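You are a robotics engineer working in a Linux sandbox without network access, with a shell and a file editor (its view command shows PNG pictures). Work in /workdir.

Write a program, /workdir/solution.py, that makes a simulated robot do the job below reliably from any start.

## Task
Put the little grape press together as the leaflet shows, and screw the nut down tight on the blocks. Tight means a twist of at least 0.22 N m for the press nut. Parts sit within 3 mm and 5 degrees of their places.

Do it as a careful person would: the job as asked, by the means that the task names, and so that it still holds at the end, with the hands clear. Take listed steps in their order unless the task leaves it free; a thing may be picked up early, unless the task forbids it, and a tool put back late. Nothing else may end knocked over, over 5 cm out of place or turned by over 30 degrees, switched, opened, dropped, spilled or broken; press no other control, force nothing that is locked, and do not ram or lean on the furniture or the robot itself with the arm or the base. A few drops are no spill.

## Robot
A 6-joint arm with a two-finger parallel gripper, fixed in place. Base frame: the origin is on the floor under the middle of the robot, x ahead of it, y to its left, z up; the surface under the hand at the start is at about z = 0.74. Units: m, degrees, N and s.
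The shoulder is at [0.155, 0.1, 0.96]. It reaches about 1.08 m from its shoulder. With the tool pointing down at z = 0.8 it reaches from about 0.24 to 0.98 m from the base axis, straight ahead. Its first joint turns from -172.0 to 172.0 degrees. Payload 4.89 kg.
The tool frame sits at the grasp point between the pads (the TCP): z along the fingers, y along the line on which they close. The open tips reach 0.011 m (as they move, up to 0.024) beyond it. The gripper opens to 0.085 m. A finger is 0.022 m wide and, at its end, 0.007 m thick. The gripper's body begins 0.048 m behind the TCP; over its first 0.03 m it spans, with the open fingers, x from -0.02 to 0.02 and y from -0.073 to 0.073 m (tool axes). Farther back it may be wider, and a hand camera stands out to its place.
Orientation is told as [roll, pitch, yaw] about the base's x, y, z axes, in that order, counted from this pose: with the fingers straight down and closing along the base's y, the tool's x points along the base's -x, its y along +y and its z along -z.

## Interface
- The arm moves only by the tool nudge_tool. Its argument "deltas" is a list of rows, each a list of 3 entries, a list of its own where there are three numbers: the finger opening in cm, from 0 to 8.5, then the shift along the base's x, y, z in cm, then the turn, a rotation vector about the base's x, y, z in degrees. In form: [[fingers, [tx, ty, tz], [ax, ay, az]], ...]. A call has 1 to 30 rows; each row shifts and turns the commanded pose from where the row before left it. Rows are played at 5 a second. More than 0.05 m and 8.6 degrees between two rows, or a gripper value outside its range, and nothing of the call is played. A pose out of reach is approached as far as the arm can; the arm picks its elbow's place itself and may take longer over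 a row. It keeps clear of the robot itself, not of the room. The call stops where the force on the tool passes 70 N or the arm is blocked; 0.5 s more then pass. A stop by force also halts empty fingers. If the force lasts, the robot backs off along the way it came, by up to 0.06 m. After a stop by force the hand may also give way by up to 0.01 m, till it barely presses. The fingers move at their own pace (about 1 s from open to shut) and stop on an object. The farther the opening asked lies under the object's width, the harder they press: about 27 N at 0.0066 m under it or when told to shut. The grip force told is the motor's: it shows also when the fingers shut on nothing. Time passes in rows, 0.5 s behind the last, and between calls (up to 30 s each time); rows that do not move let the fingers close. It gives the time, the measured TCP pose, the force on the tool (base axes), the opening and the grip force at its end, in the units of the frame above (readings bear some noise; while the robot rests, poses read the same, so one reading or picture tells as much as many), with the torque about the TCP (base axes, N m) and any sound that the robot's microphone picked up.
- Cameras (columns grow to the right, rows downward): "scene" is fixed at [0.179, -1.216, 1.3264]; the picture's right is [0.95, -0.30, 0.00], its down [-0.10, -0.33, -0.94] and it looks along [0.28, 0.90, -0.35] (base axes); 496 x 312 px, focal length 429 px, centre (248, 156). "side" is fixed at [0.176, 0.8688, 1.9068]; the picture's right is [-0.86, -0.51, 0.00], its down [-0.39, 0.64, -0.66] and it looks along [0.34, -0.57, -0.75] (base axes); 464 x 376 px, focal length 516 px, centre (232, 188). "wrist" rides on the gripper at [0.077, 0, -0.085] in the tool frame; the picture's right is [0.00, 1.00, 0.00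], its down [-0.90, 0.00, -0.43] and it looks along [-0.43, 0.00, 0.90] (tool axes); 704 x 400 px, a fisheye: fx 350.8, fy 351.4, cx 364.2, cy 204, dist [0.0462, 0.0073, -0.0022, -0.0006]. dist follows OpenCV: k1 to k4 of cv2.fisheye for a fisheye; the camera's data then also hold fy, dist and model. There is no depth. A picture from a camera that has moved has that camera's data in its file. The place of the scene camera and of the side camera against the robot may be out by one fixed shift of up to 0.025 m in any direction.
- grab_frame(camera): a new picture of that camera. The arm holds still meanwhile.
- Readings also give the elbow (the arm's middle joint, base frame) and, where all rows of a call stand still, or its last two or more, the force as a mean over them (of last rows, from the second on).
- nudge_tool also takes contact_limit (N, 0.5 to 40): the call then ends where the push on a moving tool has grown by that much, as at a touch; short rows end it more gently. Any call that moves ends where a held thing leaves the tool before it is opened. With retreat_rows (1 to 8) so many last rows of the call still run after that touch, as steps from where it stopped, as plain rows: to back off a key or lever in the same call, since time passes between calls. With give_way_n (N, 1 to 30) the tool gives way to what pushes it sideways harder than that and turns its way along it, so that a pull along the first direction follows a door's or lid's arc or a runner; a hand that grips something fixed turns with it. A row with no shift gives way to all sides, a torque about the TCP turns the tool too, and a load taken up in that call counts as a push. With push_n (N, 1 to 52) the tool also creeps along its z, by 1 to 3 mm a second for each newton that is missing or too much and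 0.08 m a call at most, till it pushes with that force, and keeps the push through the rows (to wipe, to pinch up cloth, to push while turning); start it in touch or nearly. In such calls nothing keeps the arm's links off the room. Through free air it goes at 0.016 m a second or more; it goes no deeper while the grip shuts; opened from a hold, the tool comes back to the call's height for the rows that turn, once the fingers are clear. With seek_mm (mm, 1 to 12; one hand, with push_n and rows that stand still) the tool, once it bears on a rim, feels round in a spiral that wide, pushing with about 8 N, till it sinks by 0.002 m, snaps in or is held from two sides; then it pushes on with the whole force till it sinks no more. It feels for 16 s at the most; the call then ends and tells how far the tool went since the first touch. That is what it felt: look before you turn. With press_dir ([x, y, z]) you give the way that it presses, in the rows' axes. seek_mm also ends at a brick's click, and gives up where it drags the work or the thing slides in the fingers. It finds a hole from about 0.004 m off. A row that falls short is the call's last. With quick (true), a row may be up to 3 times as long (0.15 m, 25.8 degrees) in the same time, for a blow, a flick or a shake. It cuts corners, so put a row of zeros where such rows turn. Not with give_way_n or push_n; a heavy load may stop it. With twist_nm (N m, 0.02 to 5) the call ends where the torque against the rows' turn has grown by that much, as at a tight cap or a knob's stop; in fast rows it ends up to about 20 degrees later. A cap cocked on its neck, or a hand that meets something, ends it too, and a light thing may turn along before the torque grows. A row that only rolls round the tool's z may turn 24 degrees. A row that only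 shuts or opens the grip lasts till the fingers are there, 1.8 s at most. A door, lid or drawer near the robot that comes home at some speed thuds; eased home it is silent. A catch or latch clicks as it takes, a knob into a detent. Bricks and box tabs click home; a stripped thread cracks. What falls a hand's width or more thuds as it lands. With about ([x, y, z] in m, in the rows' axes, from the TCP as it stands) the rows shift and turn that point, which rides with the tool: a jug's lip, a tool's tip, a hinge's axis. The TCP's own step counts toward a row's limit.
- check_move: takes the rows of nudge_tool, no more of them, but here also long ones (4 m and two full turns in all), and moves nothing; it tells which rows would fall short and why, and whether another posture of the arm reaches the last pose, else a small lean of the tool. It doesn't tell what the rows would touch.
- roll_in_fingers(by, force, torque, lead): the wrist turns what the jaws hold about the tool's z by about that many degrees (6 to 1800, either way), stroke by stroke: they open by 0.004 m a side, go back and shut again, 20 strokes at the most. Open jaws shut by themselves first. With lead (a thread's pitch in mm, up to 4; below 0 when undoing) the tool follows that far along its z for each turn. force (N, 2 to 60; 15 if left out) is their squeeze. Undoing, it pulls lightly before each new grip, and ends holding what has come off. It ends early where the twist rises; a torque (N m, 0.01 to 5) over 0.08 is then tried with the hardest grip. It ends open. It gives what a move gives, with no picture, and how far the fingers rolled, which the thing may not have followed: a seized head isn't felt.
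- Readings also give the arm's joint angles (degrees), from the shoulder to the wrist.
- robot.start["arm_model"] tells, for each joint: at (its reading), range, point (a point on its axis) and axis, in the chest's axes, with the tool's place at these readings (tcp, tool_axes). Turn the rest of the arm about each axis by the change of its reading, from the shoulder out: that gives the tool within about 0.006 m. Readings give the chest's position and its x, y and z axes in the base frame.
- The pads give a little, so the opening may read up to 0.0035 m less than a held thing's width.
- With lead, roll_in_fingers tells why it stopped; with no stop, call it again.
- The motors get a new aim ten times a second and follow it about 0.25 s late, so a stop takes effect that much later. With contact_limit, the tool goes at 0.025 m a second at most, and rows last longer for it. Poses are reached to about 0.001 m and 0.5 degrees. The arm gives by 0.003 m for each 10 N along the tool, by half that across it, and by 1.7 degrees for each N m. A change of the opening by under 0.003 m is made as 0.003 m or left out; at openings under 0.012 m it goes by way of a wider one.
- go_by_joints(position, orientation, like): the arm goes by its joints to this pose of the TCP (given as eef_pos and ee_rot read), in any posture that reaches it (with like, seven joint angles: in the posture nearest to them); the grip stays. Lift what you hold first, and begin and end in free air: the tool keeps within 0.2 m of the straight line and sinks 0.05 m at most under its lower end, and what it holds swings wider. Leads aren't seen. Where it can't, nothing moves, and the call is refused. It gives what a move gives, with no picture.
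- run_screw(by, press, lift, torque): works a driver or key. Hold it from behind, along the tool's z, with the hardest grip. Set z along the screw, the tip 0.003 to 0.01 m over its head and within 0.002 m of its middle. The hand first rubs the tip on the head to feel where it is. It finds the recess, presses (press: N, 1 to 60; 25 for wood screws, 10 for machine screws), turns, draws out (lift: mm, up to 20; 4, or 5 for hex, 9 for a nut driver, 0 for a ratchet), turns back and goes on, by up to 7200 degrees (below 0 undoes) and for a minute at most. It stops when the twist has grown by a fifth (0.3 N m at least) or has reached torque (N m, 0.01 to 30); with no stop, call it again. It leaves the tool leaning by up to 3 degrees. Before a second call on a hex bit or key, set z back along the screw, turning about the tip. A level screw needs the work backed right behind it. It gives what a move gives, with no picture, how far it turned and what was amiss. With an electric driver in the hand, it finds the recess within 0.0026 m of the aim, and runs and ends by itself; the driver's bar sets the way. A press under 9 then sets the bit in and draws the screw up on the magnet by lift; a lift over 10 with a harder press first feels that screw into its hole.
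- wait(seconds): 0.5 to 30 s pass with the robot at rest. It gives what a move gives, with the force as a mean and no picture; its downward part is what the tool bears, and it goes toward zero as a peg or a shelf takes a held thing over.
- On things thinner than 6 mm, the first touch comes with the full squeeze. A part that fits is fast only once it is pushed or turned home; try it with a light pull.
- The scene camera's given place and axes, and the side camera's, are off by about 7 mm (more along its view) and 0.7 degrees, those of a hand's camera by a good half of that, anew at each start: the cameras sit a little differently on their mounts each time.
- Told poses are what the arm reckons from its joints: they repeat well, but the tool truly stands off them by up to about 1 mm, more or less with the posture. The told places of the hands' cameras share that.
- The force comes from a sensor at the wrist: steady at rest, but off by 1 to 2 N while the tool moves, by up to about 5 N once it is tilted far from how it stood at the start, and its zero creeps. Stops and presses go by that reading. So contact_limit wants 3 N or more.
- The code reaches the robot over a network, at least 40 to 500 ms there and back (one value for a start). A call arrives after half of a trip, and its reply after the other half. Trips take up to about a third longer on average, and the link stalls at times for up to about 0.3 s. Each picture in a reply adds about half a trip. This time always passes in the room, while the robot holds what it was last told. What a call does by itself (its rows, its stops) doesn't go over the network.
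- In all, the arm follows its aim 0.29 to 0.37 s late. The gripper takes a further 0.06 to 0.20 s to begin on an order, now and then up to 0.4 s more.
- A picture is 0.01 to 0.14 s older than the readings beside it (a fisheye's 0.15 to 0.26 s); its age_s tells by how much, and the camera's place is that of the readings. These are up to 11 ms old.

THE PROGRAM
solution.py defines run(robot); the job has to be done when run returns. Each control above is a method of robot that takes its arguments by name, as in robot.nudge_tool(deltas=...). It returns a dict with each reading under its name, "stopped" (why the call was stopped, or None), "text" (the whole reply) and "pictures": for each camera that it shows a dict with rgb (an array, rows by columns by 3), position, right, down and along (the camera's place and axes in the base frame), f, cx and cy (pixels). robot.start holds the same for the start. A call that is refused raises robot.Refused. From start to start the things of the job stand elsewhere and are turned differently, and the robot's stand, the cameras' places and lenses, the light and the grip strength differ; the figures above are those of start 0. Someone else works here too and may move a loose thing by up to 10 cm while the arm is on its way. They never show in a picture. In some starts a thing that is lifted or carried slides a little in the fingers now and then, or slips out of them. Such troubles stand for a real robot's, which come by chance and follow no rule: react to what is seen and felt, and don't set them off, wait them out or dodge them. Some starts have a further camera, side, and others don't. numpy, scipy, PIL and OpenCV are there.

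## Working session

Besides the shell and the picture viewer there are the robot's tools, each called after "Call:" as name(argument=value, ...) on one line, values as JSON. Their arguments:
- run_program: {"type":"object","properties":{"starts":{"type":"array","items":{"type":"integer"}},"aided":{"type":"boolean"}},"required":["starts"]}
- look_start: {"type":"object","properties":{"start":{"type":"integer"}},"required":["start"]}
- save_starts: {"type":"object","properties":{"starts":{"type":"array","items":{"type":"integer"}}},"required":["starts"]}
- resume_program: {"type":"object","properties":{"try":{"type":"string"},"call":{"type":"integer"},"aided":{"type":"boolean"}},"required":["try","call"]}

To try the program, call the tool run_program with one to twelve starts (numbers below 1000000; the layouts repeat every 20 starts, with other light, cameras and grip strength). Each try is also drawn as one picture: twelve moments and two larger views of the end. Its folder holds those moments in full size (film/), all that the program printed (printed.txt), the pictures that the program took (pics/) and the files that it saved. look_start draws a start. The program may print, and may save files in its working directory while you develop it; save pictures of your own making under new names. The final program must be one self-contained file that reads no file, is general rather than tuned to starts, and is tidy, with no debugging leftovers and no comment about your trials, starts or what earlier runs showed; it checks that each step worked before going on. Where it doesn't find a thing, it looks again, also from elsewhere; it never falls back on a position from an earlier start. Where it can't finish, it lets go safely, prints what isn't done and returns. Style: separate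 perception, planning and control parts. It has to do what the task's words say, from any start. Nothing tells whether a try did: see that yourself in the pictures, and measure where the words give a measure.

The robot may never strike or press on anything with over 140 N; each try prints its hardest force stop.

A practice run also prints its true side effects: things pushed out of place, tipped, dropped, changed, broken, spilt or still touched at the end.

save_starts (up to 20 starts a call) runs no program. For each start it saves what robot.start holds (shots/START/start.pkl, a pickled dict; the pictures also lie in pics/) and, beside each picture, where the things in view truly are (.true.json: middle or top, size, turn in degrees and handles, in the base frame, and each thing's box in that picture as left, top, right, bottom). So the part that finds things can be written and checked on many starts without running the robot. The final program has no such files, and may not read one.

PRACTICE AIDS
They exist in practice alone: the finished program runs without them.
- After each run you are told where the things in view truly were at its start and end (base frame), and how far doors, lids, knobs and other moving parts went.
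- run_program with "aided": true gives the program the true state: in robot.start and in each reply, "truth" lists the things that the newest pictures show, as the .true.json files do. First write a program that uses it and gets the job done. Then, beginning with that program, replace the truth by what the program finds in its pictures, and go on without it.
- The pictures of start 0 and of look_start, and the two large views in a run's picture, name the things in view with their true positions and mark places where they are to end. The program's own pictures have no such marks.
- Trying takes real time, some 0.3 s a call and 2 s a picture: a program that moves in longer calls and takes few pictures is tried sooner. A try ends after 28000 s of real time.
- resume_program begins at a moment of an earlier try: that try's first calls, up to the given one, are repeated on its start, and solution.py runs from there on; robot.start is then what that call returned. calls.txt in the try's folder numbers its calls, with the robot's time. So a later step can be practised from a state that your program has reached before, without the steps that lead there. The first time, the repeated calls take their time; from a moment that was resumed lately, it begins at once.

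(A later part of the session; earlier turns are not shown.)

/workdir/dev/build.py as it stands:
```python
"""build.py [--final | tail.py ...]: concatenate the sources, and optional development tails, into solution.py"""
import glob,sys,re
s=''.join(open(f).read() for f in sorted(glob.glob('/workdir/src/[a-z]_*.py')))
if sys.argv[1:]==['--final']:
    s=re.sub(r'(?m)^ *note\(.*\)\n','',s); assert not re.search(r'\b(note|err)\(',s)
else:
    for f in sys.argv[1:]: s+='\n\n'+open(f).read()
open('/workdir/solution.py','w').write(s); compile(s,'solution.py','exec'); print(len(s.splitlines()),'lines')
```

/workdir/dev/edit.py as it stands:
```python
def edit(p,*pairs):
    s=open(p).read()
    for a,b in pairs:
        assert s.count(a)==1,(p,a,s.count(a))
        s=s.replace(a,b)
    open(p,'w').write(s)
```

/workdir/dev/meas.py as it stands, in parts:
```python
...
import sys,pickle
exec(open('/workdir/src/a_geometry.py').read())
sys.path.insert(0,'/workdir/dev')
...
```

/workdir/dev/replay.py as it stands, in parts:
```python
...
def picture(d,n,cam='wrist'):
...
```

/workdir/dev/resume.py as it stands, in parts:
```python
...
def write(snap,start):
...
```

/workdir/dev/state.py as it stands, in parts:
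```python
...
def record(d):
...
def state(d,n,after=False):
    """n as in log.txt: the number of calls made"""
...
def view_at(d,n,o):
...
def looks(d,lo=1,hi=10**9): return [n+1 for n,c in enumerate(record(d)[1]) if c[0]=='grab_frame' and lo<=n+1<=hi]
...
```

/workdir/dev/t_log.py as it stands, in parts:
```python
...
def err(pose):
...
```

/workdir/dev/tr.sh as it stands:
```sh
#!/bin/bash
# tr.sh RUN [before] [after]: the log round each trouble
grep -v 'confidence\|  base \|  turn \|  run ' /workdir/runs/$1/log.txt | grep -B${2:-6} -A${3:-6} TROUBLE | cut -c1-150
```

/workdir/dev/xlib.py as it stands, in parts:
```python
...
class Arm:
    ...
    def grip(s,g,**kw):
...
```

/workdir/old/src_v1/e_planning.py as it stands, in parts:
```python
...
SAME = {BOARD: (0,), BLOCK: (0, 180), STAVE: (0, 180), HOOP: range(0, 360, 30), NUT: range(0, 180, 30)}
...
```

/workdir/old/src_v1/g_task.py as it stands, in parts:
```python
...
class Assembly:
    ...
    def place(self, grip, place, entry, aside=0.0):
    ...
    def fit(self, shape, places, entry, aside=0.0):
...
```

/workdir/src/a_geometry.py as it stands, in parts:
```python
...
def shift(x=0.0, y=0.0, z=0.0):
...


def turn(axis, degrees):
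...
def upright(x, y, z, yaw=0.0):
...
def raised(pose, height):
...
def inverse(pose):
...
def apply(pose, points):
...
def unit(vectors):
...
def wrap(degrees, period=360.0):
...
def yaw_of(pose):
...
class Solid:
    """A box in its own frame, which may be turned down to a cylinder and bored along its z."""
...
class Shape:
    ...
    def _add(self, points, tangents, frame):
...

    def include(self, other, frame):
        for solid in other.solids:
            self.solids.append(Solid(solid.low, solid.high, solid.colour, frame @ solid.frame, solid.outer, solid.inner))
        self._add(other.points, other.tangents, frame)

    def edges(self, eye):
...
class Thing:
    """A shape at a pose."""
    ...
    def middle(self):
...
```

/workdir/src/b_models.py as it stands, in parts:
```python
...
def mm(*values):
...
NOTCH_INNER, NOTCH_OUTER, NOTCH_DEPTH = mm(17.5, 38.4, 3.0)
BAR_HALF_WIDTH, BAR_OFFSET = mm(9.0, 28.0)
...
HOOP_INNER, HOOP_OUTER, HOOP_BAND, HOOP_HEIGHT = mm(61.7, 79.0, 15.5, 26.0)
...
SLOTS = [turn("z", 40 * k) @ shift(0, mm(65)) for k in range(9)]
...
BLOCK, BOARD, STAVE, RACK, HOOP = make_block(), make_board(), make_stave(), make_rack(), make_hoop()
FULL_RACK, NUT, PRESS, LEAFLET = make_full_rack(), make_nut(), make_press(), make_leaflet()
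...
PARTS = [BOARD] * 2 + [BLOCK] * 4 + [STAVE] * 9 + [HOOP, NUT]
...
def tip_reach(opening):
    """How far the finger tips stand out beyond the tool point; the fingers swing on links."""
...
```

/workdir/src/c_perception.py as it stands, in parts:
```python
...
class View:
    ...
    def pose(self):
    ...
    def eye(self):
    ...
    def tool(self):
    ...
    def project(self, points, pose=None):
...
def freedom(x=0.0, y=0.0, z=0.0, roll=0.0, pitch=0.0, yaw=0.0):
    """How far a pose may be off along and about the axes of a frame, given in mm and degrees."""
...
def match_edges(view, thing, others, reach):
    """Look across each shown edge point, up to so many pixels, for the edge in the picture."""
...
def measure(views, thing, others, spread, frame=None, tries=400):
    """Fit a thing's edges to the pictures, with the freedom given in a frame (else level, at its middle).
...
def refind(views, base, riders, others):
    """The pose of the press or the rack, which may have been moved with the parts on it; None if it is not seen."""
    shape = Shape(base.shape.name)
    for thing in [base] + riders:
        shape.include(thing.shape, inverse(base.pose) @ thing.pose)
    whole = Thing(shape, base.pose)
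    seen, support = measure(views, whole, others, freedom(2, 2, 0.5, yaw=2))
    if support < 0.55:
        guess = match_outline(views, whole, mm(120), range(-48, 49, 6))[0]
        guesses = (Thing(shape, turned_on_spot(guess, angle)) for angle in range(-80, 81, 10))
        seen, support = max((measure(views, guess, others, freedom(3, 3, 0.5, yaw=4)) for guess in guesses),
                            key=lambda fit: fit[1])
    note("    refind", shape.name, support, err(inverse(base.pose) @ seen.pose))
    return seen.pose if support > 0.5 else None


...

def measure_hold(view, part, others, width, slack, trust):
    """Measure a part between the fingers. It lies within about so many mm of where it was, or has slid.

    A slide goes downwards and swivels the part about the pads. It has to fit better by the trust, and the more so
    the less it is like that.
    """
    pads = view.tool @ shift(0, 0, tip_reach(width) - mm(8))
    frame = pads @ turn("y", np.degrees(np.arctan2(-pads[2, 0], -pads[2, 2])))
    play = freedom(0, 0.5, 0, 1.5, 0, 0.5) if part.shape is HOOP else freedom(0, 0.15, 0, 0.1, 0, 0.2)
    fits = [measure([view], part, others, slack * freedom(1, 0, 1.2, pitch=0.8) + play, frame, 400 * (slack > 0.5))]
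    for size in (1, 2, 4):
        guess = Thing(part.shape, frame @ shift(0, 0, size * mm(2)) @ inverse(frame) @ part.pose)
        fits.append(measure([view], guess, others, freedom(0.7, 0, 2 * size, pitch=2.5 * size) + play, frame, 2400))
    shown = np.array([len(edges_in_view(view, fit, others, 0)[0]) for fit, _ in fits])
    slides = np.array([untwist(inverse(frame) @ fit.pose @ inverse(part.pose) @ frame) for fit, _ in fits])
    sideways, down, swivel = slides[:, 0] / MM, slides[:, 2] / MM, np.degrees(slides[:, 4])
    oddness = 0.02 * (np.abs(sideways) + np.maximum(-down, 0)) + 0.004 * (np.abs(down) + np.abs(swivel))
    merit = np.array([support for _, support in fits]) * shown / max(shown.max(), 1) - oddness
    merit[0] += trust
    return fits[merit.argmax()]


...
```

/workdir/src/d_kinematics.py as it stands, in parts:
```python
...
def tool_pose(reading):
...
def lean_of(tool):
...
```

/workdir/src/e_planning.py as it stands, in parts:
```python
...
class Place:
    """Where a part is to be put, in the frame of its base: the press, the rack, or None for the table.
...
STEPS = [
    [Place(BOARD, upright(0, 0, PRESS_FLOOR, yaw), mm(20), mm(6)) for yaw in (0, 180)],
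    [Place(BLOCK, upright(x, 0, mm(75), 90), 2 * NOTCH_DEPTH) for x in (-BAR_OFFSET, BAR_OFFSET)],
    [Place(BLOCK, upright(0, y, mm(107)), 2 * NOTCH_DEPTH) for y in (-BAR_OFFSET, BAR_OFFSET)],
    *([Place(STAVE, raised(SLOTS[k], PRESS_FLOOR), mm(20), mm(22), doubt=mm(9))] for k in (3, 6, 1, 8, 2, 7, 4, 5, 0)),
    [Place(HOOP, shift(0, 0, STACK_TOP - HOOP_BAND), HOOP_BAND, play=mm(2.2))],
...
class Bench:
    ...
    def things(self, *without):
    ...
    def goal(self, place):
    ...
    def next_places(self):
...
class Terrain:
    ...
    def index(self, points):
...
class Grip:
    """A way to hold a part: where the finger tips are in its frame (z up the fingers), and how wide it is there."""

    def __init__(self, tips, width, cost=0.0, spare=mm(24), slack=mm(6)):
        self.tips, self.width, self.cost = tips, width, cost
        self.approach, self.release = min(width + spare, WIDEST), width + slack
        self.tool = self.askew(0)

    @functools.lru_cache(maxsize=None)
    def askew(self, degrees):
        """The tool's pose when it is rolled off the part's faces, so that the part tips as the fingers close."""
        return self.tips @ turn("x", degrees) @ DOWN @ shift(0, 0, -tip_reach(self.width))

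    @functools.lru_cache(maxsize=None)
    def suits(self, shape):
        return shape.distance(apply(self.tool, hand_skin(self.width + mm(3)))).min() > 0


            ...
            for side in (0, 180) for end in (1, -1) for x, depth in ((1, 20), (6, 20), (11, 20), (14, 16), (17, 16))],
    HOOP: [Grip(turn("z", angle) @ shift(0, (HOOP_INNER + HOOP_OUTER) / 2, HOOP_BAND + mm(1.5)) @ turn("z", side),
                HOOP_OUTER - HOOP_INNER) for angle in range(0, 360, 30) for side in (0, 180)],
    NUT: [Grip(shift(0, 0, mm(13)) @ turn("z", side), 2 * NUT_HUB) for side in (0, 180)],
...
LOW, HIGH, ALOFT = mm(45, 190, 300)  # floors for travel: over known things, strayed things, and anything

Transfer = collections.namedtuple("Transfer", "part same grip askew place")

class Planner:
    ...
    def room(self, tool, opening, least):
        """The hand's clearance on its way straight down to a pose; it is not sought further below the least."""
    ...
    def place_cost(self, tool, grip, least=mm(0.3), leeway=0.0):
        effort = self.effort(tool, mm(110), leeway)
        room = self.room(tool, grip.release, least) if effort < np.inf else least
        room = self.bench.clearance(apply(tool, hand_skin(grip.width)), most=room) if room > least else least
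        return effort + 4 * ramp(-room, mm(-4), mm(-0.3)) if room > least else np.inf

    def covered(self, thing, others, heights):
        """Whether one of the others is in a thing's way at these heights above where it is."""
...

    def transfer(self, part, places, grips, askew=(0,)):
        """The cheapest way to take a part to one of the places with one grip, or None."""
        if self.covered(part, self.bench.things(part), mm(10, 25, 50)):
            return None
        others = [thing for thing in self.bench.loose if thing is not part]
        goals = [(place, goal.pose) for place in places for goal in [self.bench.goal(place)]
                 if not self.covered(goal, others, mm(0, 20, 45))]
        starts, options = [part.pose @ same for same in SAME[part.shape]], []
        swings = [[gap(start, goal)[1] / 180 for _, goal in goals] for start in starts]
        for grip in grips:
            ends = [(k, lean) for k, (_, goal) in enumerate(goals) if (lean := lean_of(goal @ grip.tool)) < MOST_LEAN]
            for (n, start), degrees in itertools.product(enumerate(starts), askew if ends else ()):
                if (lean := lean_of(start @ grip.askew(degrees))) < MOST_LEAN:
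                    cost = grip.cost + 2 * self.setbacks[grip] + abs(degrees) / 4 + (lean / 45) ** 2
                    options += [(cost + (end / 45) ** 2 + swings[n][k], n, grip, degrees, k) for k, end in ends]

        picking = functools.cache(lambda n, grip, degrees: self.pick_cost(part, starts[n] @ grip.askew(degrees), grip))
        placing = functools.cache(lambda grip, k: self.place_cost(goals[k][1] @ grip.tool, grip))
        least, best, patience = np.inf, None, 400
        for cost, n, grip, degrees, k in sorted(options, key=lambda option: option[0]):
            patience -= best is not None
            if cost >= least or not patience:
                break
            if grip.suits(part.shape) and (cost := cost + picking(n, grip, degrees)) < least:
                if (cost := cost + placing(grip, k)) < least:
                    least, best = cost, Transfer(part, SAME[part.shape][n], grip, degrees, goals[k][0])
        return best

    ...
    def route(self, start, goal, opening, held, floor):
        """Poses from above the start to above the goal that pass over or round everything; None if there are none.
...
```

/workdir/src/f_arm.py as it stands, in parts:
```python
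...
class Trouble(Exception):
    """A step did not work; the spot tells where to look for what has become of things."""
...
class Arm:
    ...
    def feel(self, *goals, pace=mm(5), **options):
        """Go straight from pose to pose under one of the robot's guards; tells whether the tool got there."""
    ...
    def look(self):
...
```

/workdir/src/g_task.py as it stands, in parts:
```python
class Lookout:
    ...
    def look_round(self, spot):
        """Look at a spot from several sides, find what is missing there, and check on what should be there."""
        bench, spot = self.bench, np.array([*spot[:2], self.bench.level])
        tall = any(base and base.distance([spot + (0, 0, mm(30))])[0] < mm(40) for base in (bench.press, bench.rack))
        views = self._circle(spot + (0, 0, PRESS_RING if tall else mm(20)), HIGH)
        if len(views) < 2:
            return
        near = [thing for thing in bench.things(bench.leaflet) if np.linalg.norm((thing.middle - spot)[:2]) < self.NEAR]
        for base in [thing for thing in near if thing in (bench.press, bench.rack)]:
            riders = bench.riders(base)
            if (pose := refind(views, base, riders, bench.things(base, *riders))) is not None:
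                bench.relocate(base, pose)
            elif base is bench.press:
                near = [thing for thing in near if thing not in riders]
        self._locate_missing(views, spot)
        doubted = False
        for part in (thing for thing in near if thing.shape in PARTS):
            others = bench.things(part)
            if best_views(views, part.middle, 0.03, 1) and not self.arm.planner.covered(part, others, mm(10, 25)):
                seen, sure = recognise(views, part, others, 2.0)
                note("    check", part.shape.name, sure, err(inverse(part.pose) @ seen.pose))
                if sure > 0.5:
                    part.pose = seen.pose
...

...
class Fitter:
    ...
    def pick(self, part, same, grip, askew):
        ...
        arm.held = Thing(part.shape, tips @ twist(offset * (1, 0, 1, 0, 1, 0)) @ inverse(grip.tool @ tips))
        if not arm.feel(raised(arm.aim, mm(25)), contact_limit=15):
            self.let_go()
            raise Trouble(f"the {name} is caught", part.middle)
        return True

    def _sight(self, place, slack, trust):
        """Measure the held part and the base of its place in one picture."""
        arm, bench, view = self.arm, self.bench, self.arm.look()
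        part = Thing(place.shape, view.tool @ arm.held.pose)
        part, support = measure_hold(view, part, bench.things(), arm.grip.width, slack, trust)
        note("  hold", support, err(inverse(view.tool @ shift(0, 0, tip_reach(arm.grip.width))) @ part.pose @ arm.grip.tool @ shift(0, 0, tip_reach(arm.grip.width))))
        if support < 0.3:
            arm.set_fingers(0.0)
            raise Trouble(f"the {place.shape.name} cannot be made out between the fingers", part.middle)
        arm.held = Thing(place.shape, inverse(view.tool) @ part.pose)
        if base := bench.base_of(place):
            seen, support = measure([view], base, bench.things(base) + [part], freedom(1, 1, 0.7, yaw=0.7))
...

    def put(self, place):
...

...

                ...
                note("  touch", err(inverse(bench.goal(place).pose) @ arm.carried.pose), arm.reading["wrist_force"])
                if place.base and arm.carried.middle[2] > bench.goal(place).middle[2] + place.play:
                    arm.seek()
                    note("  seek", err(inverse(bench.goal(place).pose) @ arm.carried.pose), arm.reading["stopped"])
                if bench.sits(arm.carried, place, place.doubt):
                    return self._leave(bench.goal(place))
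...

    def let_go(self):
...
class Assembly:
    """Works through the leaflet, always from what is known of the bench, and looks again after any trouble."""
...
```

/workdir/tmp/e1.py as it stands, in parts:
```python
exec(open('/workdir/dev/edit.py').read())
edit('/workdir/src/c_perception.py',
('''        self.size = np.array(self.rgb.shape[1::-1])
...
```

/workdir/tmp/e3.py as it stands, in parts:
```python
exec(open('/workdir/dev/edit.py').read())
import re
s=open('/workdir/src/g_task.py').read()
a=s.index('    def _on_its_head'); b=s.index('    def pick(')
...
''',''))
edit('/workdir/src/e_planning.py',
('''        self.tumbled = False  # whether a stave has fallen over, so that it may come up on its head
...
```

View /workdir/tmp/v.png

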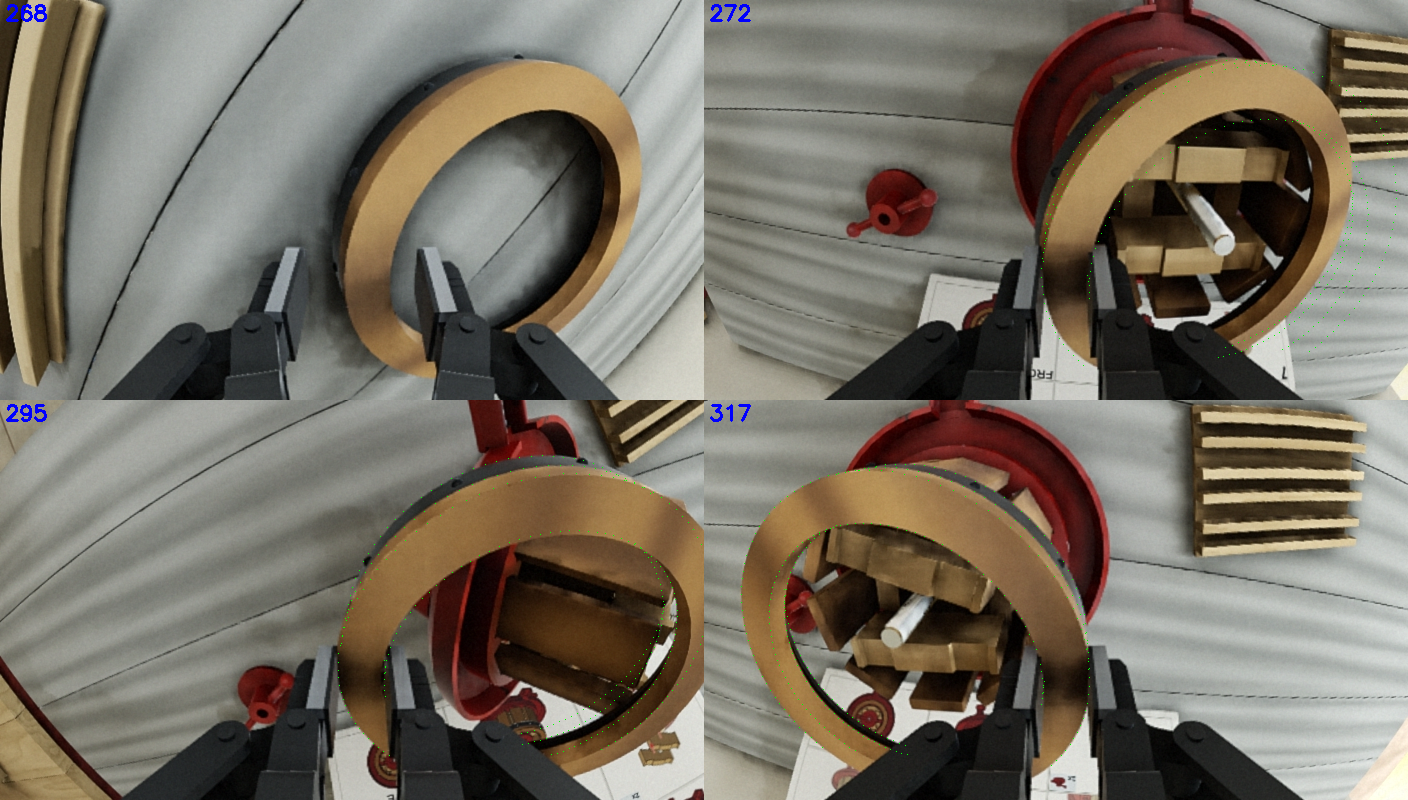

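```bash
cd /workdir && for r in runs/02[13]_*; do [ -f $r/log.txt ] && grep -v confidence $r/log.txt | sed -n '/plan hoop/,/plan nut/p' | grep 'shut\|hold\|touch\|left' | cut -c1-62 | tr '\n' ' ' | sed 's/  */ /g'; echo; done | cut -c1-290; python3 - <<'EOF'
exec(open('/workdir/dev/state.py').read())
for d,lo,hi in (('021_start7',466,476),('021_start7',251,262),('023_start14',327,338)):
    S=state(d,hi,after=True); V=[view_at(d,n,S.optics) for n in looks(d,lo,hi)]; B=S.bench
    print(d,len(V))
    for th in [B.press]+B.fitted:
        tot=good=0
        for v in V:
            local,pix,nrm,n=match_edges(v,th,B.things(th),2); tot+=n; good+=np.sum(abs(((v.project(apply(th.pose,local))-pix)*nrm).sum(1))<.8) if n else 0
        print(th.shape.name[:5],tot,'%.2f'%(good/max(tot,1)),end=' | ')
    print()
EOF
```

```text
342 shut 0.0165 27.9 [-0.3 0.7 -0.6 | 0.0 0.0 0.1] 345 hold 0.808 [0.7 0.7 -0.7 | -0.7 -0.5 0.3] 347 hold 0.821 [0.7 0.7 -0.7 | -0.8 -0.4 0.3] 348 touch [0.2 0.2 1.0 | 0.0 -0.0 -0.1] [0.5, -0.1, -1.1] 351 left 0.916 [0.1 0.2 0.2 | 0.0 0.0 -0.0] 

267 shut 0.0168 35.9 [0.6 0.1 -0.2 | -0.1 0.2 0.2] 270 hold 0.806 [-1.3 -0.5 -0.3 | 0.2 0.2 0.6] 272 hold 0.803 [-1.3 -0.6 -0.4 | 0.2 0.3 0.6] 273 touch [-0.0 0.1 1.2 | -0.2 0.2 -0.1] [0.2, 0.4, -0.6] 276 left 0.828 [-0.5 0.3 0.7 | 0.0 0.0 0.0] 
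306 shut 0.0157 32.9 [-0.5 -0.2 -0.2 | -0.1 -0.1 -0.1] 309 hold 0.761 [0.3 0.6 -0.7 | -0.2 -0.1 0.3] 311 hold 0.737 [0.3 0.7 -0.7 | -0.2 -0.1 0.3] 312 touch [-0.1 0.3 1.1 | 0.1 0.1 -0.2] [0.5, 1.4, -3.3] 315 left 0.798 [0.1 0.6 0.2 | 0.0 0.0 -0.0] 
268 shut 0.016 25.4 [0.8 -0.1 -0.6 | 0.1 -0.2 0.1] 271 hold 0.845 [-1.5 0.6 -0.8 | -0.8 -0.1 -0.7] 273 hold 0.83 [-1.5 0.7 -0.8 | -0.8 -0.0 -0.7] 274 touch [-0.1 0.2 0.9 | -0.0 0.1 -0.1] [-0.8, -1.5, -1.4] 277 left 0.858 [0.8 -0.0 0.1 | 0.0 0.0 -0.0] 
377 shut 0.0197 29.8 [0.3 0.7 -0.5 | -0.3 -0.1 -0.0] 380 hold 0.367 [0.6 -0.7 0.0 | 5.5 -0.8 -0.1] 382 hold 0.782 [-0.2 -1.2 0.2 | 10.0 0.0 0.1] 383 touch [0.6 -0.2 1.2 | -0.0 0.1 0.0] [0.1, 0.3, -2.0] 386 left 0.86 [0.9 -0.5 0.7 | 0.0 0.0 0.0] 
270 shut 0.0181 27.1 [-0.4 0.2 -0.1 | 0.0 -0.1 -0.2] 273 hold 0.825 [-0.7 -0.4 -0.6 | 0.0 -0.2 0.1] 275 hold 0.835 [-0.7 -0.5 -0.6 | 0.0 -0.2 0.1] 276 touch [-0.1 0.7 0.8 | 0.0 -0.2 0.3] [-1.2, -0.3, -2.9] 279 left 0.855 [0.1 1.0 0.4 | 0.0 0.0 0.0] 
319 shut 0.0155 20.9 [-0.0 -0.1 -0.5 | -0.1 -0.2 0.2] 322 hold 0.814 [-1.3 -0.6 -0.5 | 0.0 -0.4 0.4] 324 hold 0.814 [-1.3 -0.7 -0.5 | 0.0 -0.4 0.4] 325 touch [-0.4 0.3 0.7 | -0.1 0.2 -0.2] [-0.5, 0.4, -3.1] 328 left 0.908 [0.2 0.6 0.1 | 0.0 0.0 0.0] 
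352 shut 0.0172 23.9 [0.1 0.2 -1.0 | 0.1 -0.2 -0.1] 355 hold 0.825 [-1.2 0.5 -1.5 | -0.3 -0.3 -0.4] 357 hold 0.781 [-1.2 0.6 -1.5 | -0.3 -0.3 -0.4] 358 touch [-0.3 0.4 1.3 | -0.1 -0.2 0.1] [-0.3, 0.2, -1.6] 361 left 0.9 [-0.1 0.5 0.2 | 0.0 0.0 0.0] 
264 shut 0.0177 38.8 [-0.3 0.4 -1.2 | -0.1 -0.2 0.0] 267 hold 0.825 [0.1 0.4 -1.0 | -0.1 -0.4 0.1] 269 hold 0.838 [0.1 0.4 -1.0 | -0.1 -0.4 0.1] 270 touch [0.5 0.2 1.1 | 0.2 -0.1 -0.0] [-0.7, 0.2, -0.5] 273 left 0.906 [0.1 0.5 0.2 | 0.0 0.0 0.0] 
269 shut 0.0168 21.9 [-0.6 0.2 -1.0 | 0.0 -0.2 -0.0] 272 hold 0.277 [-0.0 -0.8 1.0 | 5.5 -0.8 -0.2] 275 !! nudge_tool stopped in row 15: the held thing left the t 292 shut 0.0182 21.9 [-0.4 -0.4 -0.1 | -0.1 -0.1 0.0] 295 hold 0.351 [0.8 0.5 2.8 | -4.3 8.3 0.3] 297 !! nudge_tool stopped in 
284 shut 0.0157 29 [-0.4 -0.5 -0.8 | 0.1 -0.2 0.1] 287 hold 0.766 [-1.3 -0.6 -0.6 | -0.0 -0.3 0.3] 289 hold 0.752 [-1.3 -0.7 -0.6 | 0.0 -0.2 0.3] 290 touch [-0.1 0.1 0.9 | 0.0 0.0 -0.3] [0.7, 1.0, -1.1] 293 left 0.853 [-0.1 -0.4 0.4 | 0.0 0.0 -0.0] 
021_start7 5
press 1074 0.75 | half  40 0.20 | half  140 0.21 | block 195 0.10 | block 100 0.37 | stave 57 0.39 | stave 65 0.46 | stave 78 0.37 | stave 56 0.41 | stave 66 0.67 | stave 48 0.23 | stave 62 0.35 | stave 67 0.34 | stave 66 0.35 | block 563 0.39 | block 518 0.17 | hoop 1887 0.35 | nut 847 0.69 | 
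021_start7 5
press 1626 0.72 | half  226 0.31 | half  316 0.44 | block 348 0.63 | block 445 0.64 | stave 274 0.58 | stave 321 0.60 | stave 214 0.54 | stave 174 0.47 | stave 239 0.51 | stave 274 0.50 | stave 331 0.67 | block 1093 0.69 | block 901 0.68 | 
023_start14 5
press 1590 0.85 | half  248 0.26 | half  277 0.22 | block 770 0.21 | block 837 0.27 | stave 322 0.66 | stave 309 0.66 | stave 304 0.62 | stave 283 0.52 | stave 304 0.57 | stave 325 0.65 | stave 331 0.67 | stave 337 0.67 | stave 303 0.67 | 
```

```bash
cd /workdir && cat > tmp/e4.py <<'EOF'
exec(open('/workdir/dev/edit.py').read())
edit('/workdir/src/a_geometry.py',
('''    def include(self, other, frame):
        for solid in other.solids:
            self.solids.append(Solid(solid.low, solid.high, solid.colour, frame @ solid.frame, solid.outer, solid.inner))
        self._add(other.points, other.tangents, frame)
''','''    def include(self, other, frame, edges=True):
        self.solids += [Solid(solid.low, solid.high, solid.colour, frame @ solid.frame, solid.outer, solid.inner)
                        for solid in other.solids]
        if edges:
            self._add(other.points, other.tangents, frame)
'''))
edit('/workdir/src/c_perception.py',
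('''        shape.include(thing.shape, inverse(base.pose) @ thing.pose)
''','''        shape.include(thing.shape, inverse(base.pose) @ thing.pose, edges=thing is base or thing.shape is STAVE)
'''),
('''def measure_hold(view, part, others, width, slack, trust):''','''def measure_tipping(view, part, others, width, degrees):
    """A part that was gripped so far askew may have tipped with the fingers all the way, some of it, or not at all."""
    tips = view.tool @ shift(0, 0, tip_reach(width))
    guesses = (Thing(part.shape, tips @ turn("x", angle) @ inverse(tips) @ part.pose) for angle in np.linspace(0, degrees, 6))
    return max((measure([view], guess, others, freedom(1, 1, 1.5, 2, 1.5, 0.5), tips) for guess in guesses),
               key=lambda fit: fit[1])[0]


def measure_hold(view, part, others, width, slack, trust):'''),
('''    play = freedom(0, 0.5, 0, 1.5, 0, 0.5) if part.shape is HOOP else freedom(0, 0.15, 0, 0.1, 0, 0.2)
''','''    sag = freedom(y=0.3, roll=1.5) if part.shape is HOOP else 0.0
    play = freedom(y=0.15, roll=0.1, yaw=0.2) + sag
'''),
('''        fits.append(measure([view], guess, others, freedom(0.7, 0, 2 * size, pitch=2.5 * size) + play, frame, 2400))
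''','''        spread = freedom(0.7, 0, 2 * size, pitch=2.5 * size) + play + (size - 1) * sag
        fits.append(measure([view], guess, others, spread, frame, 2400))
'''))
edit('/workdir/src/e_planning.py',
('''    """A way to hold a part: where the finger tips are in its frame (z up the fingers), and how wide it is there."""

    def __init__(self, tips, width, cost=0.0, spare=mm(24), slack=mm(6)):
        self.tips, self.width, self.cost = tips, width, cost
''','''    """A way to hold a part: where the finger tips are in its frame (z up the fingers), and how wide it is there.

    With a deep grip the tips may bear before the part does, which is then let go that far short of its place.
    """

    def __init__(self, tips, width, cost=0.0, spare=mm(24), slack=mm(6), short=0.0):
        self.tips, self.width, self.cost, self.short = tips, width, cost, short
'''),
('''HOOP_BAND + mm(1.5)) @ turn("z", side),
                HOOP_OUTER - HOOP_INNER) for angle''','''HOOP_BAND - mm(4)) @ turn("z", side),
                HOOP_OUTER - HOOP_INNER, short=mm(5.5)) for angle'''),
('''        effort = self.effort(tool, mm(110), leeway)
''','''        tool = raised(tool, grip.short)
        effort = self.effort(tool, mm(110), leeway)
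'''),
('''Transfer = collections.namedtuple("Transfer", "part same grip askew place")''','''Transfer = collections.namedtuple("Transfer", "part same grip askew place")'''),
('''    def transfer(self, part, places, grips, askew=(0,)):
        """The cheapest way to take a part to one of the places with one grip, or None."""
        if self.covered(part, self.bench.things(part), mm(10, 25, 50)):
            return None
''','''    def way_out(self, part):
        """The shift that draws a part on the table out from under the press's pan, so that it can be lifted past it."""
        press, skin = self.bench.press, part.skin(mm(6))
        outward = unit((part.middle - press.pose[:3, 3]) * (1, 1, 0))
        for distance in np.arange(0, mm(120), mm(10)) if skin[:, 2].min() < self.bench.level + mm(12) else ():
            if min(press.distance(skin + distance * outward + (0, 0, z)).min() for z in mm(0, 15, 30, 45)) > mm(10):
                return shift(*distance * outward)
        return np.eye(4)

    def transfer(self, part, places, grips, askew=(0,)):
        """The cheapest way to take a part to one of the places with one grip, or None."""
        if self.covered(Thing(part.shape, self.way_out(part) @ part.pose), self.bench.things(part), mm(10, 25, 50)):
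            return None
'''))
edit('/workdir/src/g_task.py',
('''        near = [thing for thing in bench.things(bench.leaflet) if np.linalg.norm((thing.middle - spot)[:2]) < self.NEAR]
        for base in [thing for thing in near if thing in (bench.press, bench.rack)]:
''','''        near = [part for part in bench.loose + bench.fitted if np.linalg.norm((part.middle - spot)[:2]) < self.NEAR]
        for base in (base for base in (bench.press, bench.rack) if base and base.distance([spot])[0] < self.NEAR):
'''),
('''        for part in (thing for thing in near if thing.shape in PARTS):
''','''        for part in near:
'''),
('''        if not arm.feel(raised(arm.aim, mm(25)), contact_limit=15):
            self.let_go()
            raise Trouble(f"the {name} is caught", part.middle)
        return True
''','''        out = self.planner.way_out(part) @ arm.aim
        if not arm.feel(raised(arm.aim, mm(4)), raised(out, mm(4)), raised(out, mm(25)), contact_limit=10):
            self.let_go()
            raise Trouble(f"the {name} is caught", part.middle)
        if askew:
            view = arm.look()
            seen = measure_tipping(view, Thing(part.shape, view.tool @ arm.held.pose), self.bench.things(), grip.width, askew)
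            note("  tipping", err(inverse(view.tool @ arm.held.pose) @ seen.pose))
            arm.held = Thing(part.shape, inverse(view.tool) @ seen.pose)
        return True
'''),
('''bench.goal(place).middle[2] + place.play:''','''bench.goal(place).middle[2] + place.play + arm.grip.short:'''),
('''place, place.doubt):''','''place, place.doubt + arm.grip.short):'''))
EOF
python3 tmp/e4.py; python3 - <<'EOF'
exec(open('/workdir/dev/state.py').read())
for d,n0,n,ask in (('023_start14',270,272,14),('021_start9',378,380,14),('021_start9',338,340,-14)):
    S0=state(d,n0,after=True); S=state(d,n); v=S.view; part=Thing(S0.held.shape,v.tool@S0.held.pose)
    tips=v.tool@shift(0,0,tip_reach(S.grip.width))
    for a in (ask,-ask):
        seen=measure_tipping(v,part,S.bench.things(),S.grip.width,a)
        f,s=measure_hold(v,seen,S.bench.things(),S.grip.width,1.0,.02)
        print(d,n,a,err(inverse(tips)@seen.pose@inverse(part.pose)@tips),round(s,2),err(inverse(tips)@f.pose@inverse(part.pose)@tips))
    f,s=measure_hold(v,part,S.bench.things(),S.grip.width,1.0,.02); print('  direct',round(s,2),err(inverse(tips)@f.pose@inverse(part.pose)@tips))
    g=S.grip; print('  untipped would be',err(inverse(g.askew(ask)@shift(0,0,tip_reach(g.width)))@g.tool@shift(0,0,tip_reach(g.width))))
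for d,lo,hi in (('021_start7',466,476),('021_start7',251,262),('023_start14',327,338),('021_start9',533,543)):
    S=state(d,hi); V=[view_at(d,n,S.optics) for n in looks(d,lo,hi)]; B=S.bench
    note=print
    refind(V,B.press,B.fitted,B.things(B.press,*B.fitted))
EOF
```

```text
023_start14 272 14 [0.4 -1.7 1.3 | 11.2 0.2 -0.1] 0.89 [0.4 -1.7 1.2 | 11.3 0.2 -0.1]
023_start14 272 -14 [0.6 -0.8 1.9 | 6.3 -0.9 -0.2] 0.9 [0.3 -1.7 1.5 | 11.1 0.2 -0.2]
  direct 0.89 [0.5 -1.8 1.2 | 11.2 0.2 -0.0]
  untipped would be [0.0 -0.0 0.0 | 14.0 0.0 0.0]
021_start9 380 14 [-0.3 -1.3 0.0 | 10.4 0.0 0.1] 0.75 [-0.4 -1.4 0.1 | 10.3 0.1 0.1]
021_start9 380 -14 [0.4 -0.9 0.5 | 5.5 -0.4 -0.1] 0.76 [-0.6 -1.4 0.4 | 10.2 0.1 -0.1]
  direct 0.73 [-0.5 -1.4 0.4 | 10.2 0.2 0.1]
  untipped would be [0.0 -0.0 0.0 | 14.0 0.0 0.0]
021_start9 340 -14 [0.9 -0.1 0.5 | 1.6 0.2 -0.1] 0.68 [0.9 -0.1 0.5 | 1.6 0.2 -0.1]
021_start9 340 14 [0.9 -0.1 0.4 | 2.8 0.1 0.0] 0.7 [0.9 -0.2 0.5 | 2.8 0.1 0.0]
  direct 0.64 [0.9 -0.0 0.3 | -0.0 0.1 -0.0]
  untipped would be [0.0 0.0 0.0 | -14.0 0.0 0.0]
    refind press 0.5993820803295572 [0.1 0.4 0.1 | 0.0 0.0 0.0]
    refind press 0.6276195593766792 [0.2 0.2 0.1 | 0.0 0.0 0.0]
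    refind press 0.707489187343501 [7.1 -3.4 -0.1 | 0.0 0.0 -0.8]
    refind press 0.6740278444551128 [0.4 0.1 -0.5 | 0.0 0.0 -0.1]
```

```bash
cd /workdir && cat > tmp/e5.py <<'EOF'
exec(open('/workdir/dev/edit.py').read())
s=open('/workdir/src/c_perception.py').read()
a=s.index('def measure_tipping'); b=s.index('def measure_hold'); open('/workdir/src/c_perception.py','w').write(s[:a]+s[b:])
edit('/workdir/src/g_task.py',
('''            view = arm.look()
            seen = measure_tipping(view, Thing(part.shape, view.tool @ arm.held.pose), self.bench.things(), grip.width, askew)
            note("  tipping", err(inverse(view.tool @ arm.held.pose) @ seen.pose))
            arm.held = Thing(part.shape, inverse(view.tool) @ seen.pose)
''','''            self._see_hold(arm.look(), 1.0, 0.05)
'''),
('''    def _sight(self, place, slack, trust):
        """Measure the held part and the base of its place in one picture."""
        arm, bench, view = self.arm, self.bench, self.arm.look()
        part = Thing(place.shape, view.tool @ arm.held.pose)
        part, support = measure_hold(view, part, bench.things(), arm.grip.width, slack, trust)
''','''    def _see_hold(self, view, slack, trust):
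        """Measure how the held part lies in the fingers; gives it as it stands in the room."""
        arm, shape = self.arm, self.arm.held.shape
        part = Thing(shape, view.tool @ arm.held.pose)
        part, support = measure_hold(view, part, self.bench.things(), arm.grip.width, slack, trust)
'''),
('''            raise Trouble(f"the {place.shape.name} cannot be made out between the fingers", part.middle)
        arm.held = Thing(place.shape, inverse(view.tool) @ part.pose)
''','''            raise Trouble(f"the {shape.name} cannot be made out between the fingers", part.middle)
        arm.held = Thing(shape, inverse(view.tool) @ part.pose)
        return part

    def _sight(self, place, slack, trust):
        """Measure the held part and the base of its place in one picture."""
        bench, view = self.bench, self.arm.look()
        part = self._see_hold(view, slack, trust)
'''))
EOF
python3 tmp/e5.py; for r in 4 11 12; do dev/tr.sh 023_start$r 4 7; done | cut -c1-120; grep -c 'seek' runs/023_*/log.txt; grep -h 'seek' -B3 runs/023_*/log.txt | cut -c1-120
```

```text
105   confirm block 0.808 [1.0 0.9 0.4 | 0.0 0.0 1.2]
107   confirm block 0.812 [-0.8 0.2 -0.7 | 0.0 0.0 0.0]
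108   shut 0.0179 28.9 [0.3 1.3 1.0 | -0.2 0.1 -0.2]
110 !! nudge_tool stopped in row 9: the held thing left the tool; the commande []
110 TROUBLE the block slipped out of the fingers [0.163, -0.873, 0.806]
122     locate block 0.796 [142.2 -920.6 739.6 | 0.0 -0.0 -141.1]
122     check nut 0.914 [0.3 0.5 0.0 | 0.0 0.0 3.5]
122 plan block press 0 [20.0 0.0 16.0 | 0.0 15.0 0.0] [0.0 -28.0 107.0 | 0.0 0.0 0.0]
124   confirm block 0.814 [0.5 0.4 -0.2 | -0.0 0.0 -0.2]
126   confirm block 0.747 [-0.2 -0.2 -0.2 | 0.0 -0.0 0.2]
127   shut 0.0179 28.7 [0.2 0.2 -0.1 | 0.2 0.1 -0.2]
130   hold 0.664 [0.3 0.0 -0.2 | -0.0 0.2 0.0]
110   confirm block 0.871 [0.1 0.9 -0.1 | 0.0 0.0 -4.3]
112   confirm block 0.816 [0.2 0.1 0.0 | 0.0 0.0 0.0]
113   shut 0.0181 20.7 [-0.4 -0.2 0.1 | -0.1 -0.1 0.4]
115 !! nudge_tool stopped in row 11: the held thing left the tool; the command []
115 TROUBLE the block slipped out of the fingers [0.703, -0.318, 0.806]
127     locate block 0.83 [699.2 -348.8 749.1 | 89.3 -13.5 -13.5]
127     check nut 0.92 [0.2 -0.8 0.2 | 0.0 0.0 3.0]
127 plan block None 0 [13.3 -0.7 19.0 | 84.9 -35.2 -35.2] [532.6 -262.3 783.0 | -46.7 80.9 46.7]
129   confirm block 0.816 [-0.1 0.5 0.3 | -0.0 -0.1 0.0]
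131   confirm block 0.843 [0.5 -0.4 0.3 | -0.0 -0.1 0.0]
132   shut 0.0379 20.5 [0.0 0.4 -0.5 | -0.3 0.1 0.1]
133 TROUBLE the block slipped out of the fingers [0.694, -0.367, 0.773]
145     locate block 0.859 [689.1 -385.4 748.5 | 16.9 118.6 118.6]
145 plan block None 0 [13.3 0.7 19.0 | -84.9 -35.2 35.2] [551.6 -229.4 783.0 | 90.7 52.4 -90.7]
147   confirm block 0.833 [-0.0 0.3 -0.1 | -0.0 -0.1 0.0]
149   confirm block 0.796 [0.1 0.2 -0.1 | -0.0 -0.1 0.0]
150   shut 0.0379 21 [0.1 0.4 0.3 | -0.1 0.1 0.2]
153   hold 0.909 [-0.6 0.0 0.8 | -0.1 -0.1 0.1]
155   hold 0.889 [-0.6 0.0 0.8 | -0.1 -0.1 0.1]
 66   confirm block 0.936 [0.0 0.8 -0.1 | 0.0 0.0 -2.4]
 68   confirm block 0.773 [0.5 -0.1 0.1 | 0.0 0.0 -0.0]
 69   shut 0.0179 23.6 [-0.3 -0.1 -0.3 | -0.1 0.0 0.1]
 71 !! nudge_tool stopped in row 17: the held thing left the tool; the command []
 71 TROUBLE the block slipped out of the fingers [0.491, 0.48, 0.942]
 83     refind press 0.792 [-0.2 -0.1 -0.2 | 0.0 0.0 -0.0]
 83     locate block 0 None
 83     check stave 0.729 [-0.0 -0.2 -0.1 | 0.0 0.0 0.9]
 83     check stave 0.713 [0.4 0.2 -0.7 | 0.0 0.0 -0.9]
 83     check half board 0.706 [-0.2 0.6 -0.0 | 0.0 0.0 -0.3]
 83     check half board 0.726 [0.8 0.5 -0.2 | 0.0 0.0 0.0]
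123     locate block 0.836 [556.2 196.5 747.8 | 72.9 -63.3 -63.3]
--
331     check block 0.833 [0.9 0.4 0.2 | 0.0 0.0 -0.4]
331 plan hoop press 0 [70.3 -0.0 17.0 | 0.0 0.0 90.0] [0.0 0.0 129.5 | 0.0 0.0 0.0]
333   confirm hoop 0.837 [-1.3 -0.3 0.6 | 0.0 0.0 0.0]
335   confirm hoop 0 [-0.7 -0.5 0.3 | 0.0 0.0 0.0]
335 TROUBLE the hoop is not where it was [0.383, 0.813, 0.753]
347     locate hoop 0.888 [328.2 752.1 739.6 | -0.0 -0.0 -22.3]
347 plan hoop press 0 [-70.3 0.0 17.0 | 0.0 0.0 90.0] [0.0 0.0 129.5 | 0.0 0.0 0.0]
349   confirm hoop 0.825 [0.4 0.8 -0.5 | 0.0 0.0 0.0]
351   confirm hoop 0.778 [-0.0 -0.0 0.4 | 0.0 0.0 0.0]
352   shut 0.0172 23.9 [0.1 0.2 -1.0 | 0.1 -0.2 -0.1]
355   hold 0.825 [-1.2 0.5 -1.5 | -0.3 -0.3 -0.4]
357   hold 0.781 [-1.2 0.6 -1.5 | -0.3 -0.3 -0.4]
runs/023_start10/log.txt:0
runs/023_start11/log.txt:2
runs/023_start12/log.txt:0
runs/023_start13/log.txt:1
runs/023_start14/log.txt:0
runs/023_start4/log.txt:1
 61   hold 0.7 [-0.4 0.0 0.9 | 0.0 4.2 0.1]
 61     base 0.953 [0.1 0.2 0.0 | 0.0 0.0 0.0] off [-0.4 -0.7 25.1 | -0.1 0.2 -0.1]
 62   touch [-0.2 -0.8 8.8 | -0.2 0.1 -0.2] [-0.5, 0.2, 0.5]
 63   seek [0.0 -0.0 -0.6 | 0.3 -0.6 -0.0] stopped in row 3: it sank and bears again, or is held from two sides; the com
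--
184   hold 0.889 [1.3 -0.1 -1.2 | 0.0 -0.5 -0.1]
184     base 0.986 [-0.0 0.1 0.0 | 0.0 0.0 -0.0] off [-0.0 -0.1 25.1 | -0.1 0.1 0.0]
185   touch [0.0 -0.4 19.7 | -0.0 0.1 0.0] [-0.7, 1.2, -1.7]
186   seek [2.0 -0.7 -0.7 | 0.4 -0.0 -0.9] None
--
130   hold 0.809 [0.1 -0.0 -0.1 | 0.0 -0.4 -0.0]
130     base 0.976 [0.1 0.2 -0.0 | 0.0 0.0 0.1] off [1.2 0.1 25.1 | -0.2 -0.1 -0.1]
131   touch [-0.2 -0.5 18.6 | -0.2 0.0 -0.2] [-0.6, 0.2, 0.0]
132   seek [1.0 0.4 -0.4 | -0.1 0.5 -0.1] None
--
193   hold 0.7 [-2.6 -0.0 1.9 | 0.0 -4.2 0.0]
193     base 0.908 [0.1 0.1 0.1 | 0.0 0.0 0.0] off [0.1 0.2 24.7 | 0.3 0.1 0.1]
194   touch [0.2 0.1 2.1 | 0.3 -0.1 0.2] [1.3, 0.7, 0.6]
195   seek [1.6 -2.2 0.8 | 0.3 -0.1 -1.1] None
```

```bash
cd /workdir && cat > dev/o_final.py <<'EOF'
"""errors of the fitted parts, from the truth in the last replies"""
exec(open('/workdir/dev/state.py').read())
for d in sys.argv[1:]:
    st,calls,snaps,_=record(d); T=next(c[2]['truth'] for c in calls[::-1] if len(c[2].get('truth',[]))>=16)
    B=state(d,len(calls)).bench; p=[t for t in T if t['name']=='grape press'][0]
    sv=np.array([t['centre'] for t in T if 'stave' in t['name']]); ax=sv.mean(0); yaw=yaw_of(B.press.pose); P=upright(ax[0],ax[1],.74,yaw); out=[]
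    for name,goals in (('board',[(0,31,63),(0,-31,63)]),('block',[(28,0,94),(-28,0,94),(0,28,126),(0,-28,126)]),('stave',[(apply(s,(0,0,0))*1e3+(0,0,95)) for s in SLOTS])):
        E=[]
        for t in T:
            if name in t['name']:
                q=apply(inverse(P),t['centre'])*1e3; g=min(goals,key=lambda g:np.linalg.norm(q-g)); E.append((np.linalg.norm(q-g),abs(wrap(t['yaw']-yaw,10 if name=='stave' else 90)),min(t['tilt'],180-t['tilt'])))
        out.append(name+' '+' '.join('%.1f/%.0f°'%e[:2] for e in E) if name=='block' else '%s %.1f/%.0f°/%d'%(name,*np.max(E,0)))
    print(d,' | '.join(out))
EOF
python3 dev/o_final.py 021_start{2,5,7,8,9} 023_start{4,10,11,12,13}; python3 - <<'EOF'
exec(open('/workdir/dev/state.py').read())
st,calls,_,_=record('023_start11')
for n in (130,132,133,150,151):
    r=calls[n-1][2]; print(n,r['time_s'],r['eef_pos'],r['ee_rot'],r['gripper_width'],r['wrist_force'],r['stopped'],len(calls[n-1][1]['deltas']))
EOF
```

```text
021_start2 board 0.7/1°/0 | block 0.9/1° 0.8/0° 0.4/0° 1.5/0° | stave 0.7/1°/0
021_start5 board 0.7/0°/0 | block 0.8/0° 0.4/0° 0.3/1° 1.1/0° | stave 1.1/0°/0
021_start7 board 0.6/0°/0 | block 0.6/1° 0.8/1° 1.3/1° 1.4/1° | stave 0.7/1°/0
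021_start8 board 1.4/2°/0 | block 0.7/1° 1.0/1° 0.8/1° 1.2/1° | stave 1.5/2°/0
021_start9 board 0.9/1°/0 | block 1.3/1° 1.1/1° 0.7/0° 1.7/0° | stave 0.8/1°/0
023_start4 board 1.1/0°/0 | block 0.9/0° 1.1/0° 0.7/1° 0.4/1° | stave 0.9/0°/0
023_start10 board 1.0/1°/0 | block 0.5/0° 0.2/0° 1.0/0° 0.8/0° | stave 2.0/1°/0
023_start11 board 0.8/1°/0 | block 0.3/0° 1.3/0° 1.2/0° 0.2/0° | stave 1.0/1°/0
023_start12 board 0.8/0°/0 | block 0.7/1° 0.9/0° 0.4/0° 1.2/0° | stave 0.9/0°/0
023_start13 board 1.3/0°/0 | block 0.8/0° 1.2/0° 0.8/0° 0.3/0° | stave 0.9/0°/0
130 319.2 [0.6916, -0.366, 0.7656] [-0.4, -45.1, -16.8] 0.056 [-0.5, 0.7, -0.6] None 21
132 320.9 [0.6916, -0.366, 0.7657] [-0.4, -45.1, -16.8] 0.0379 [-0.6, 0.4, -0.4] None 1
133 323.0 [0.6915, -0.3658, 0.7896] [-0.4, -45.1, -16.8] 0.0 [-0.7, 0.5, -1.0] stopped in row 8: the held thing left the tool; the commanded pose is now the measured one 9
150 369.2 [0.6915, -0.3665, 0.7663] [-0.3, -45.1, -16.1] 0.0379 [-0.6, 0.6, -0.4] None 1
151 371.8 [0.6915, -0.3663, 0.7899] [-0.3, -45.1, -16.1] 0.0379 [-0.9, 0.5, -1.5] None 9
```

```bash
cd /workdir && python3 - <<'EOF'
exec(open('/workdir/dev/edit.py').read())
edit('/workdir/src/e_planning.py',
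('''mm(20), mm(6)) for yaw in (0, 180)],
    [Place(BLOCK, upright(x, 0, mm(75), 90), 2 * NOTCH_DEPTH) for x in (-BAR_OFFSET, BAR_OFFSET)],
    [Place(BLOCK, upright(0, y, mm(107)), 2 * NOTCH_DEPTH) for y in (-BAR_OFFSET, BAR_OFFSET)],
''','''mm(20), mm(24)) for yaw in (0, 180)],
    *([Place(BLOCK, turn("z", yaw) @ shift(0, BAR_OFFSET, mm(z)), 2 * NOTCH_DEPTH, mm(18)) for yaw in yaws]
      for z, yaws in ((75, (90, 270)), (107, (0, 180)))),
'''))
EOF
python3 - <<'EOF'
exec(open('/workdir/dev/state.py').read())
# heights of the carried parts on the planned routes
for d in ('023_start12','023_start4','023_start13'):
    log=open(f'/workdir/runs/{d}/log.txt').read().splitlines(); st,calls,_,_=record(d); out=[]
    for l in [l for l in log if ' shut ' in l][:6]:
        n=int(l.split()[0])+1; S=state(d,n,after=True); tool=tool_pose(S.reply)
        places=S.bench.next_places(); best=None
        for pl in places:
            for same in SAME[pl.shape]:
                g=raised(S.bench.goal(pl).pose@shift(0,pl.aside),pl.entry+.025)@inverse(S.held.pose@same)
                if lean_of(g)>60: continue
                w=S.planner.route(tool,g,S.grip.width,S.held,LOW)
                if w: out.append('%s %.0f/%.0f'%(pl.shape.name[:2],(max(apply(p@S.held.pose,(0,0,0))[2] for p in w)-.74)*1e3,((g@S.held.pose)[2,3]-.74)*1e3))
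        out.append('|')
    print(d,' '.join(out))
EOF
```

```text
023_start12 ha 127/89 ha 188/89 | ha 128/90 | bl 188/105 bl 191/105 bl 136/105 bl 135/105 | bl 188/105 bl 134/105 bl 135/105 bl 134/105 | bl 136/105 bl 136/105 | bl 137/137 bl 143/137 bl 137/137 bl 137/137 |
023_start4 ha 126/89 ha 149/89 | ha 129/90 | bl 134/106 bl 137/106 bl 137/106 bl 189/106 | bl 136/105 bl 136/105 | bl 138/138 bl 138/138 bl 142/138 bl 138/138 | bl 138/138 bl 138/138 |
023_start13 ha 127/89 ha 134/89 | ha 127/90 | bl 143/106 bl 136/106 bl 138/106 | bl 140/105 bl 135/105 | bl 138/138 bl 142/138 bl 138/138 bl 138/138 | bl 138/138 bl 142/138 |
```

```bash
cd /workdir && python3 dev/resume.py 023_start14 262 && cat > tmp/t_stop.py <<'EOF'
Assembly.done=property(lambda s: s.bench.next_places()[0].shape is NUT)
EOF
python3 dev/build.py dev/t_log.py tmp/t_resume.py tmp/t_stop.py
```

```text
2236 lines
```

Call:
resume_program(try="023_start14", call=262, aided=true)

```text
start 14: the program ran to its end; ended at 716 s after 15 calls; force stops 0; side effects: none; picture: runs/024_start14/film.png
truly, at the start (base frame, m): grape press middle [0.832, -0.026, 0.827], turned -82.0 degrees; half board middle [0.613, -0.142, 0.758], turned -66.0 degrees; half board middle [0.652, -0.471, 0.758], turned 84.0 degrees; notched block middle [0.593, -0.336, 0.759], turned 75.0 degrees; notched block middle [0.704, -0.245, 0.759], turned 11.0 degrees; notched block middle [0.779, -0.355, 0.759], turned -115.0 degrees; notched block middle [0.876, -0.363, 0.759], turned -165.0 degrees; oak stave middle [0.693, 0.269, 0.798], turned -76.0 degrees; oak stave middle [0.706, 0.218, 0.798], turned -76.0 degrees; oak stave middle [0.718, 0.168, 0.798], turned -76.0 degrees; oak stave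 middle [0.737, 0.28, 0.798], turned -76.0 degrees; oak stave middle [0.749, 0.229, 0.798], turned -76.0 degrees; oak stave middle [0.762, 0.179, 0.798], turned -76.0 degrees; oak stave middle [0.781, 0.29, 0.798], turned -76.0 degrees; oak stave middle [0.793, 0.24, 0.798], turned -76.0 degrees; oak stave middle [0.806, 0.189, 0.798], turned -76.0 degrees
truly, at the end (base frame, m): grape press middle [0.832, -0.026, 0.827], turned -82.0 degrees; half board middle [0.876, -0.02, 0.803], turned -82.0 degrees; half board middle [0.815, -0.029, 0.803], turned 98.0 degrees; notched block middle [0.873, -0.021, 0.866], turned 98.0 degrees; notched block middle [0.841, 0.004, 0.834], turned 8.0 degrees; notched block middle [0.849, -0.052, 0.834], turned -172.0 degrees; notched block middle [0.818, -0.028, 0.866], turned -82.0 degrees; oak stave middle [0.91, -0.015, 0.835], turned -82.0 degrees; oak stave middle [0.865, -0.086, 0.835], turned 18.0 degrees; oak stave middle [0.889, 0.024, 0.835], turned -42.0 degrees; oak stave middle [0.781, -0.01, 0.835], turned -102.0 degrees; oak stave middle [0.9, -0.059, 0.835], turned 58.0 degrees; oak stave middle [0.805, 0.028, 0.835], turned 38.0 degrees; oak stave middle [0.788, -0.054, 0.835], turned -62.0 degrees; oak stave middle [0.848, 0.041, 0.835], turned -2.0 degrees; oak stave middle [0.821, -0.085, 0.835], turned -22.0 degrees
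Not done: 1 x nut not fitted; the nut is not screwed tight.
```

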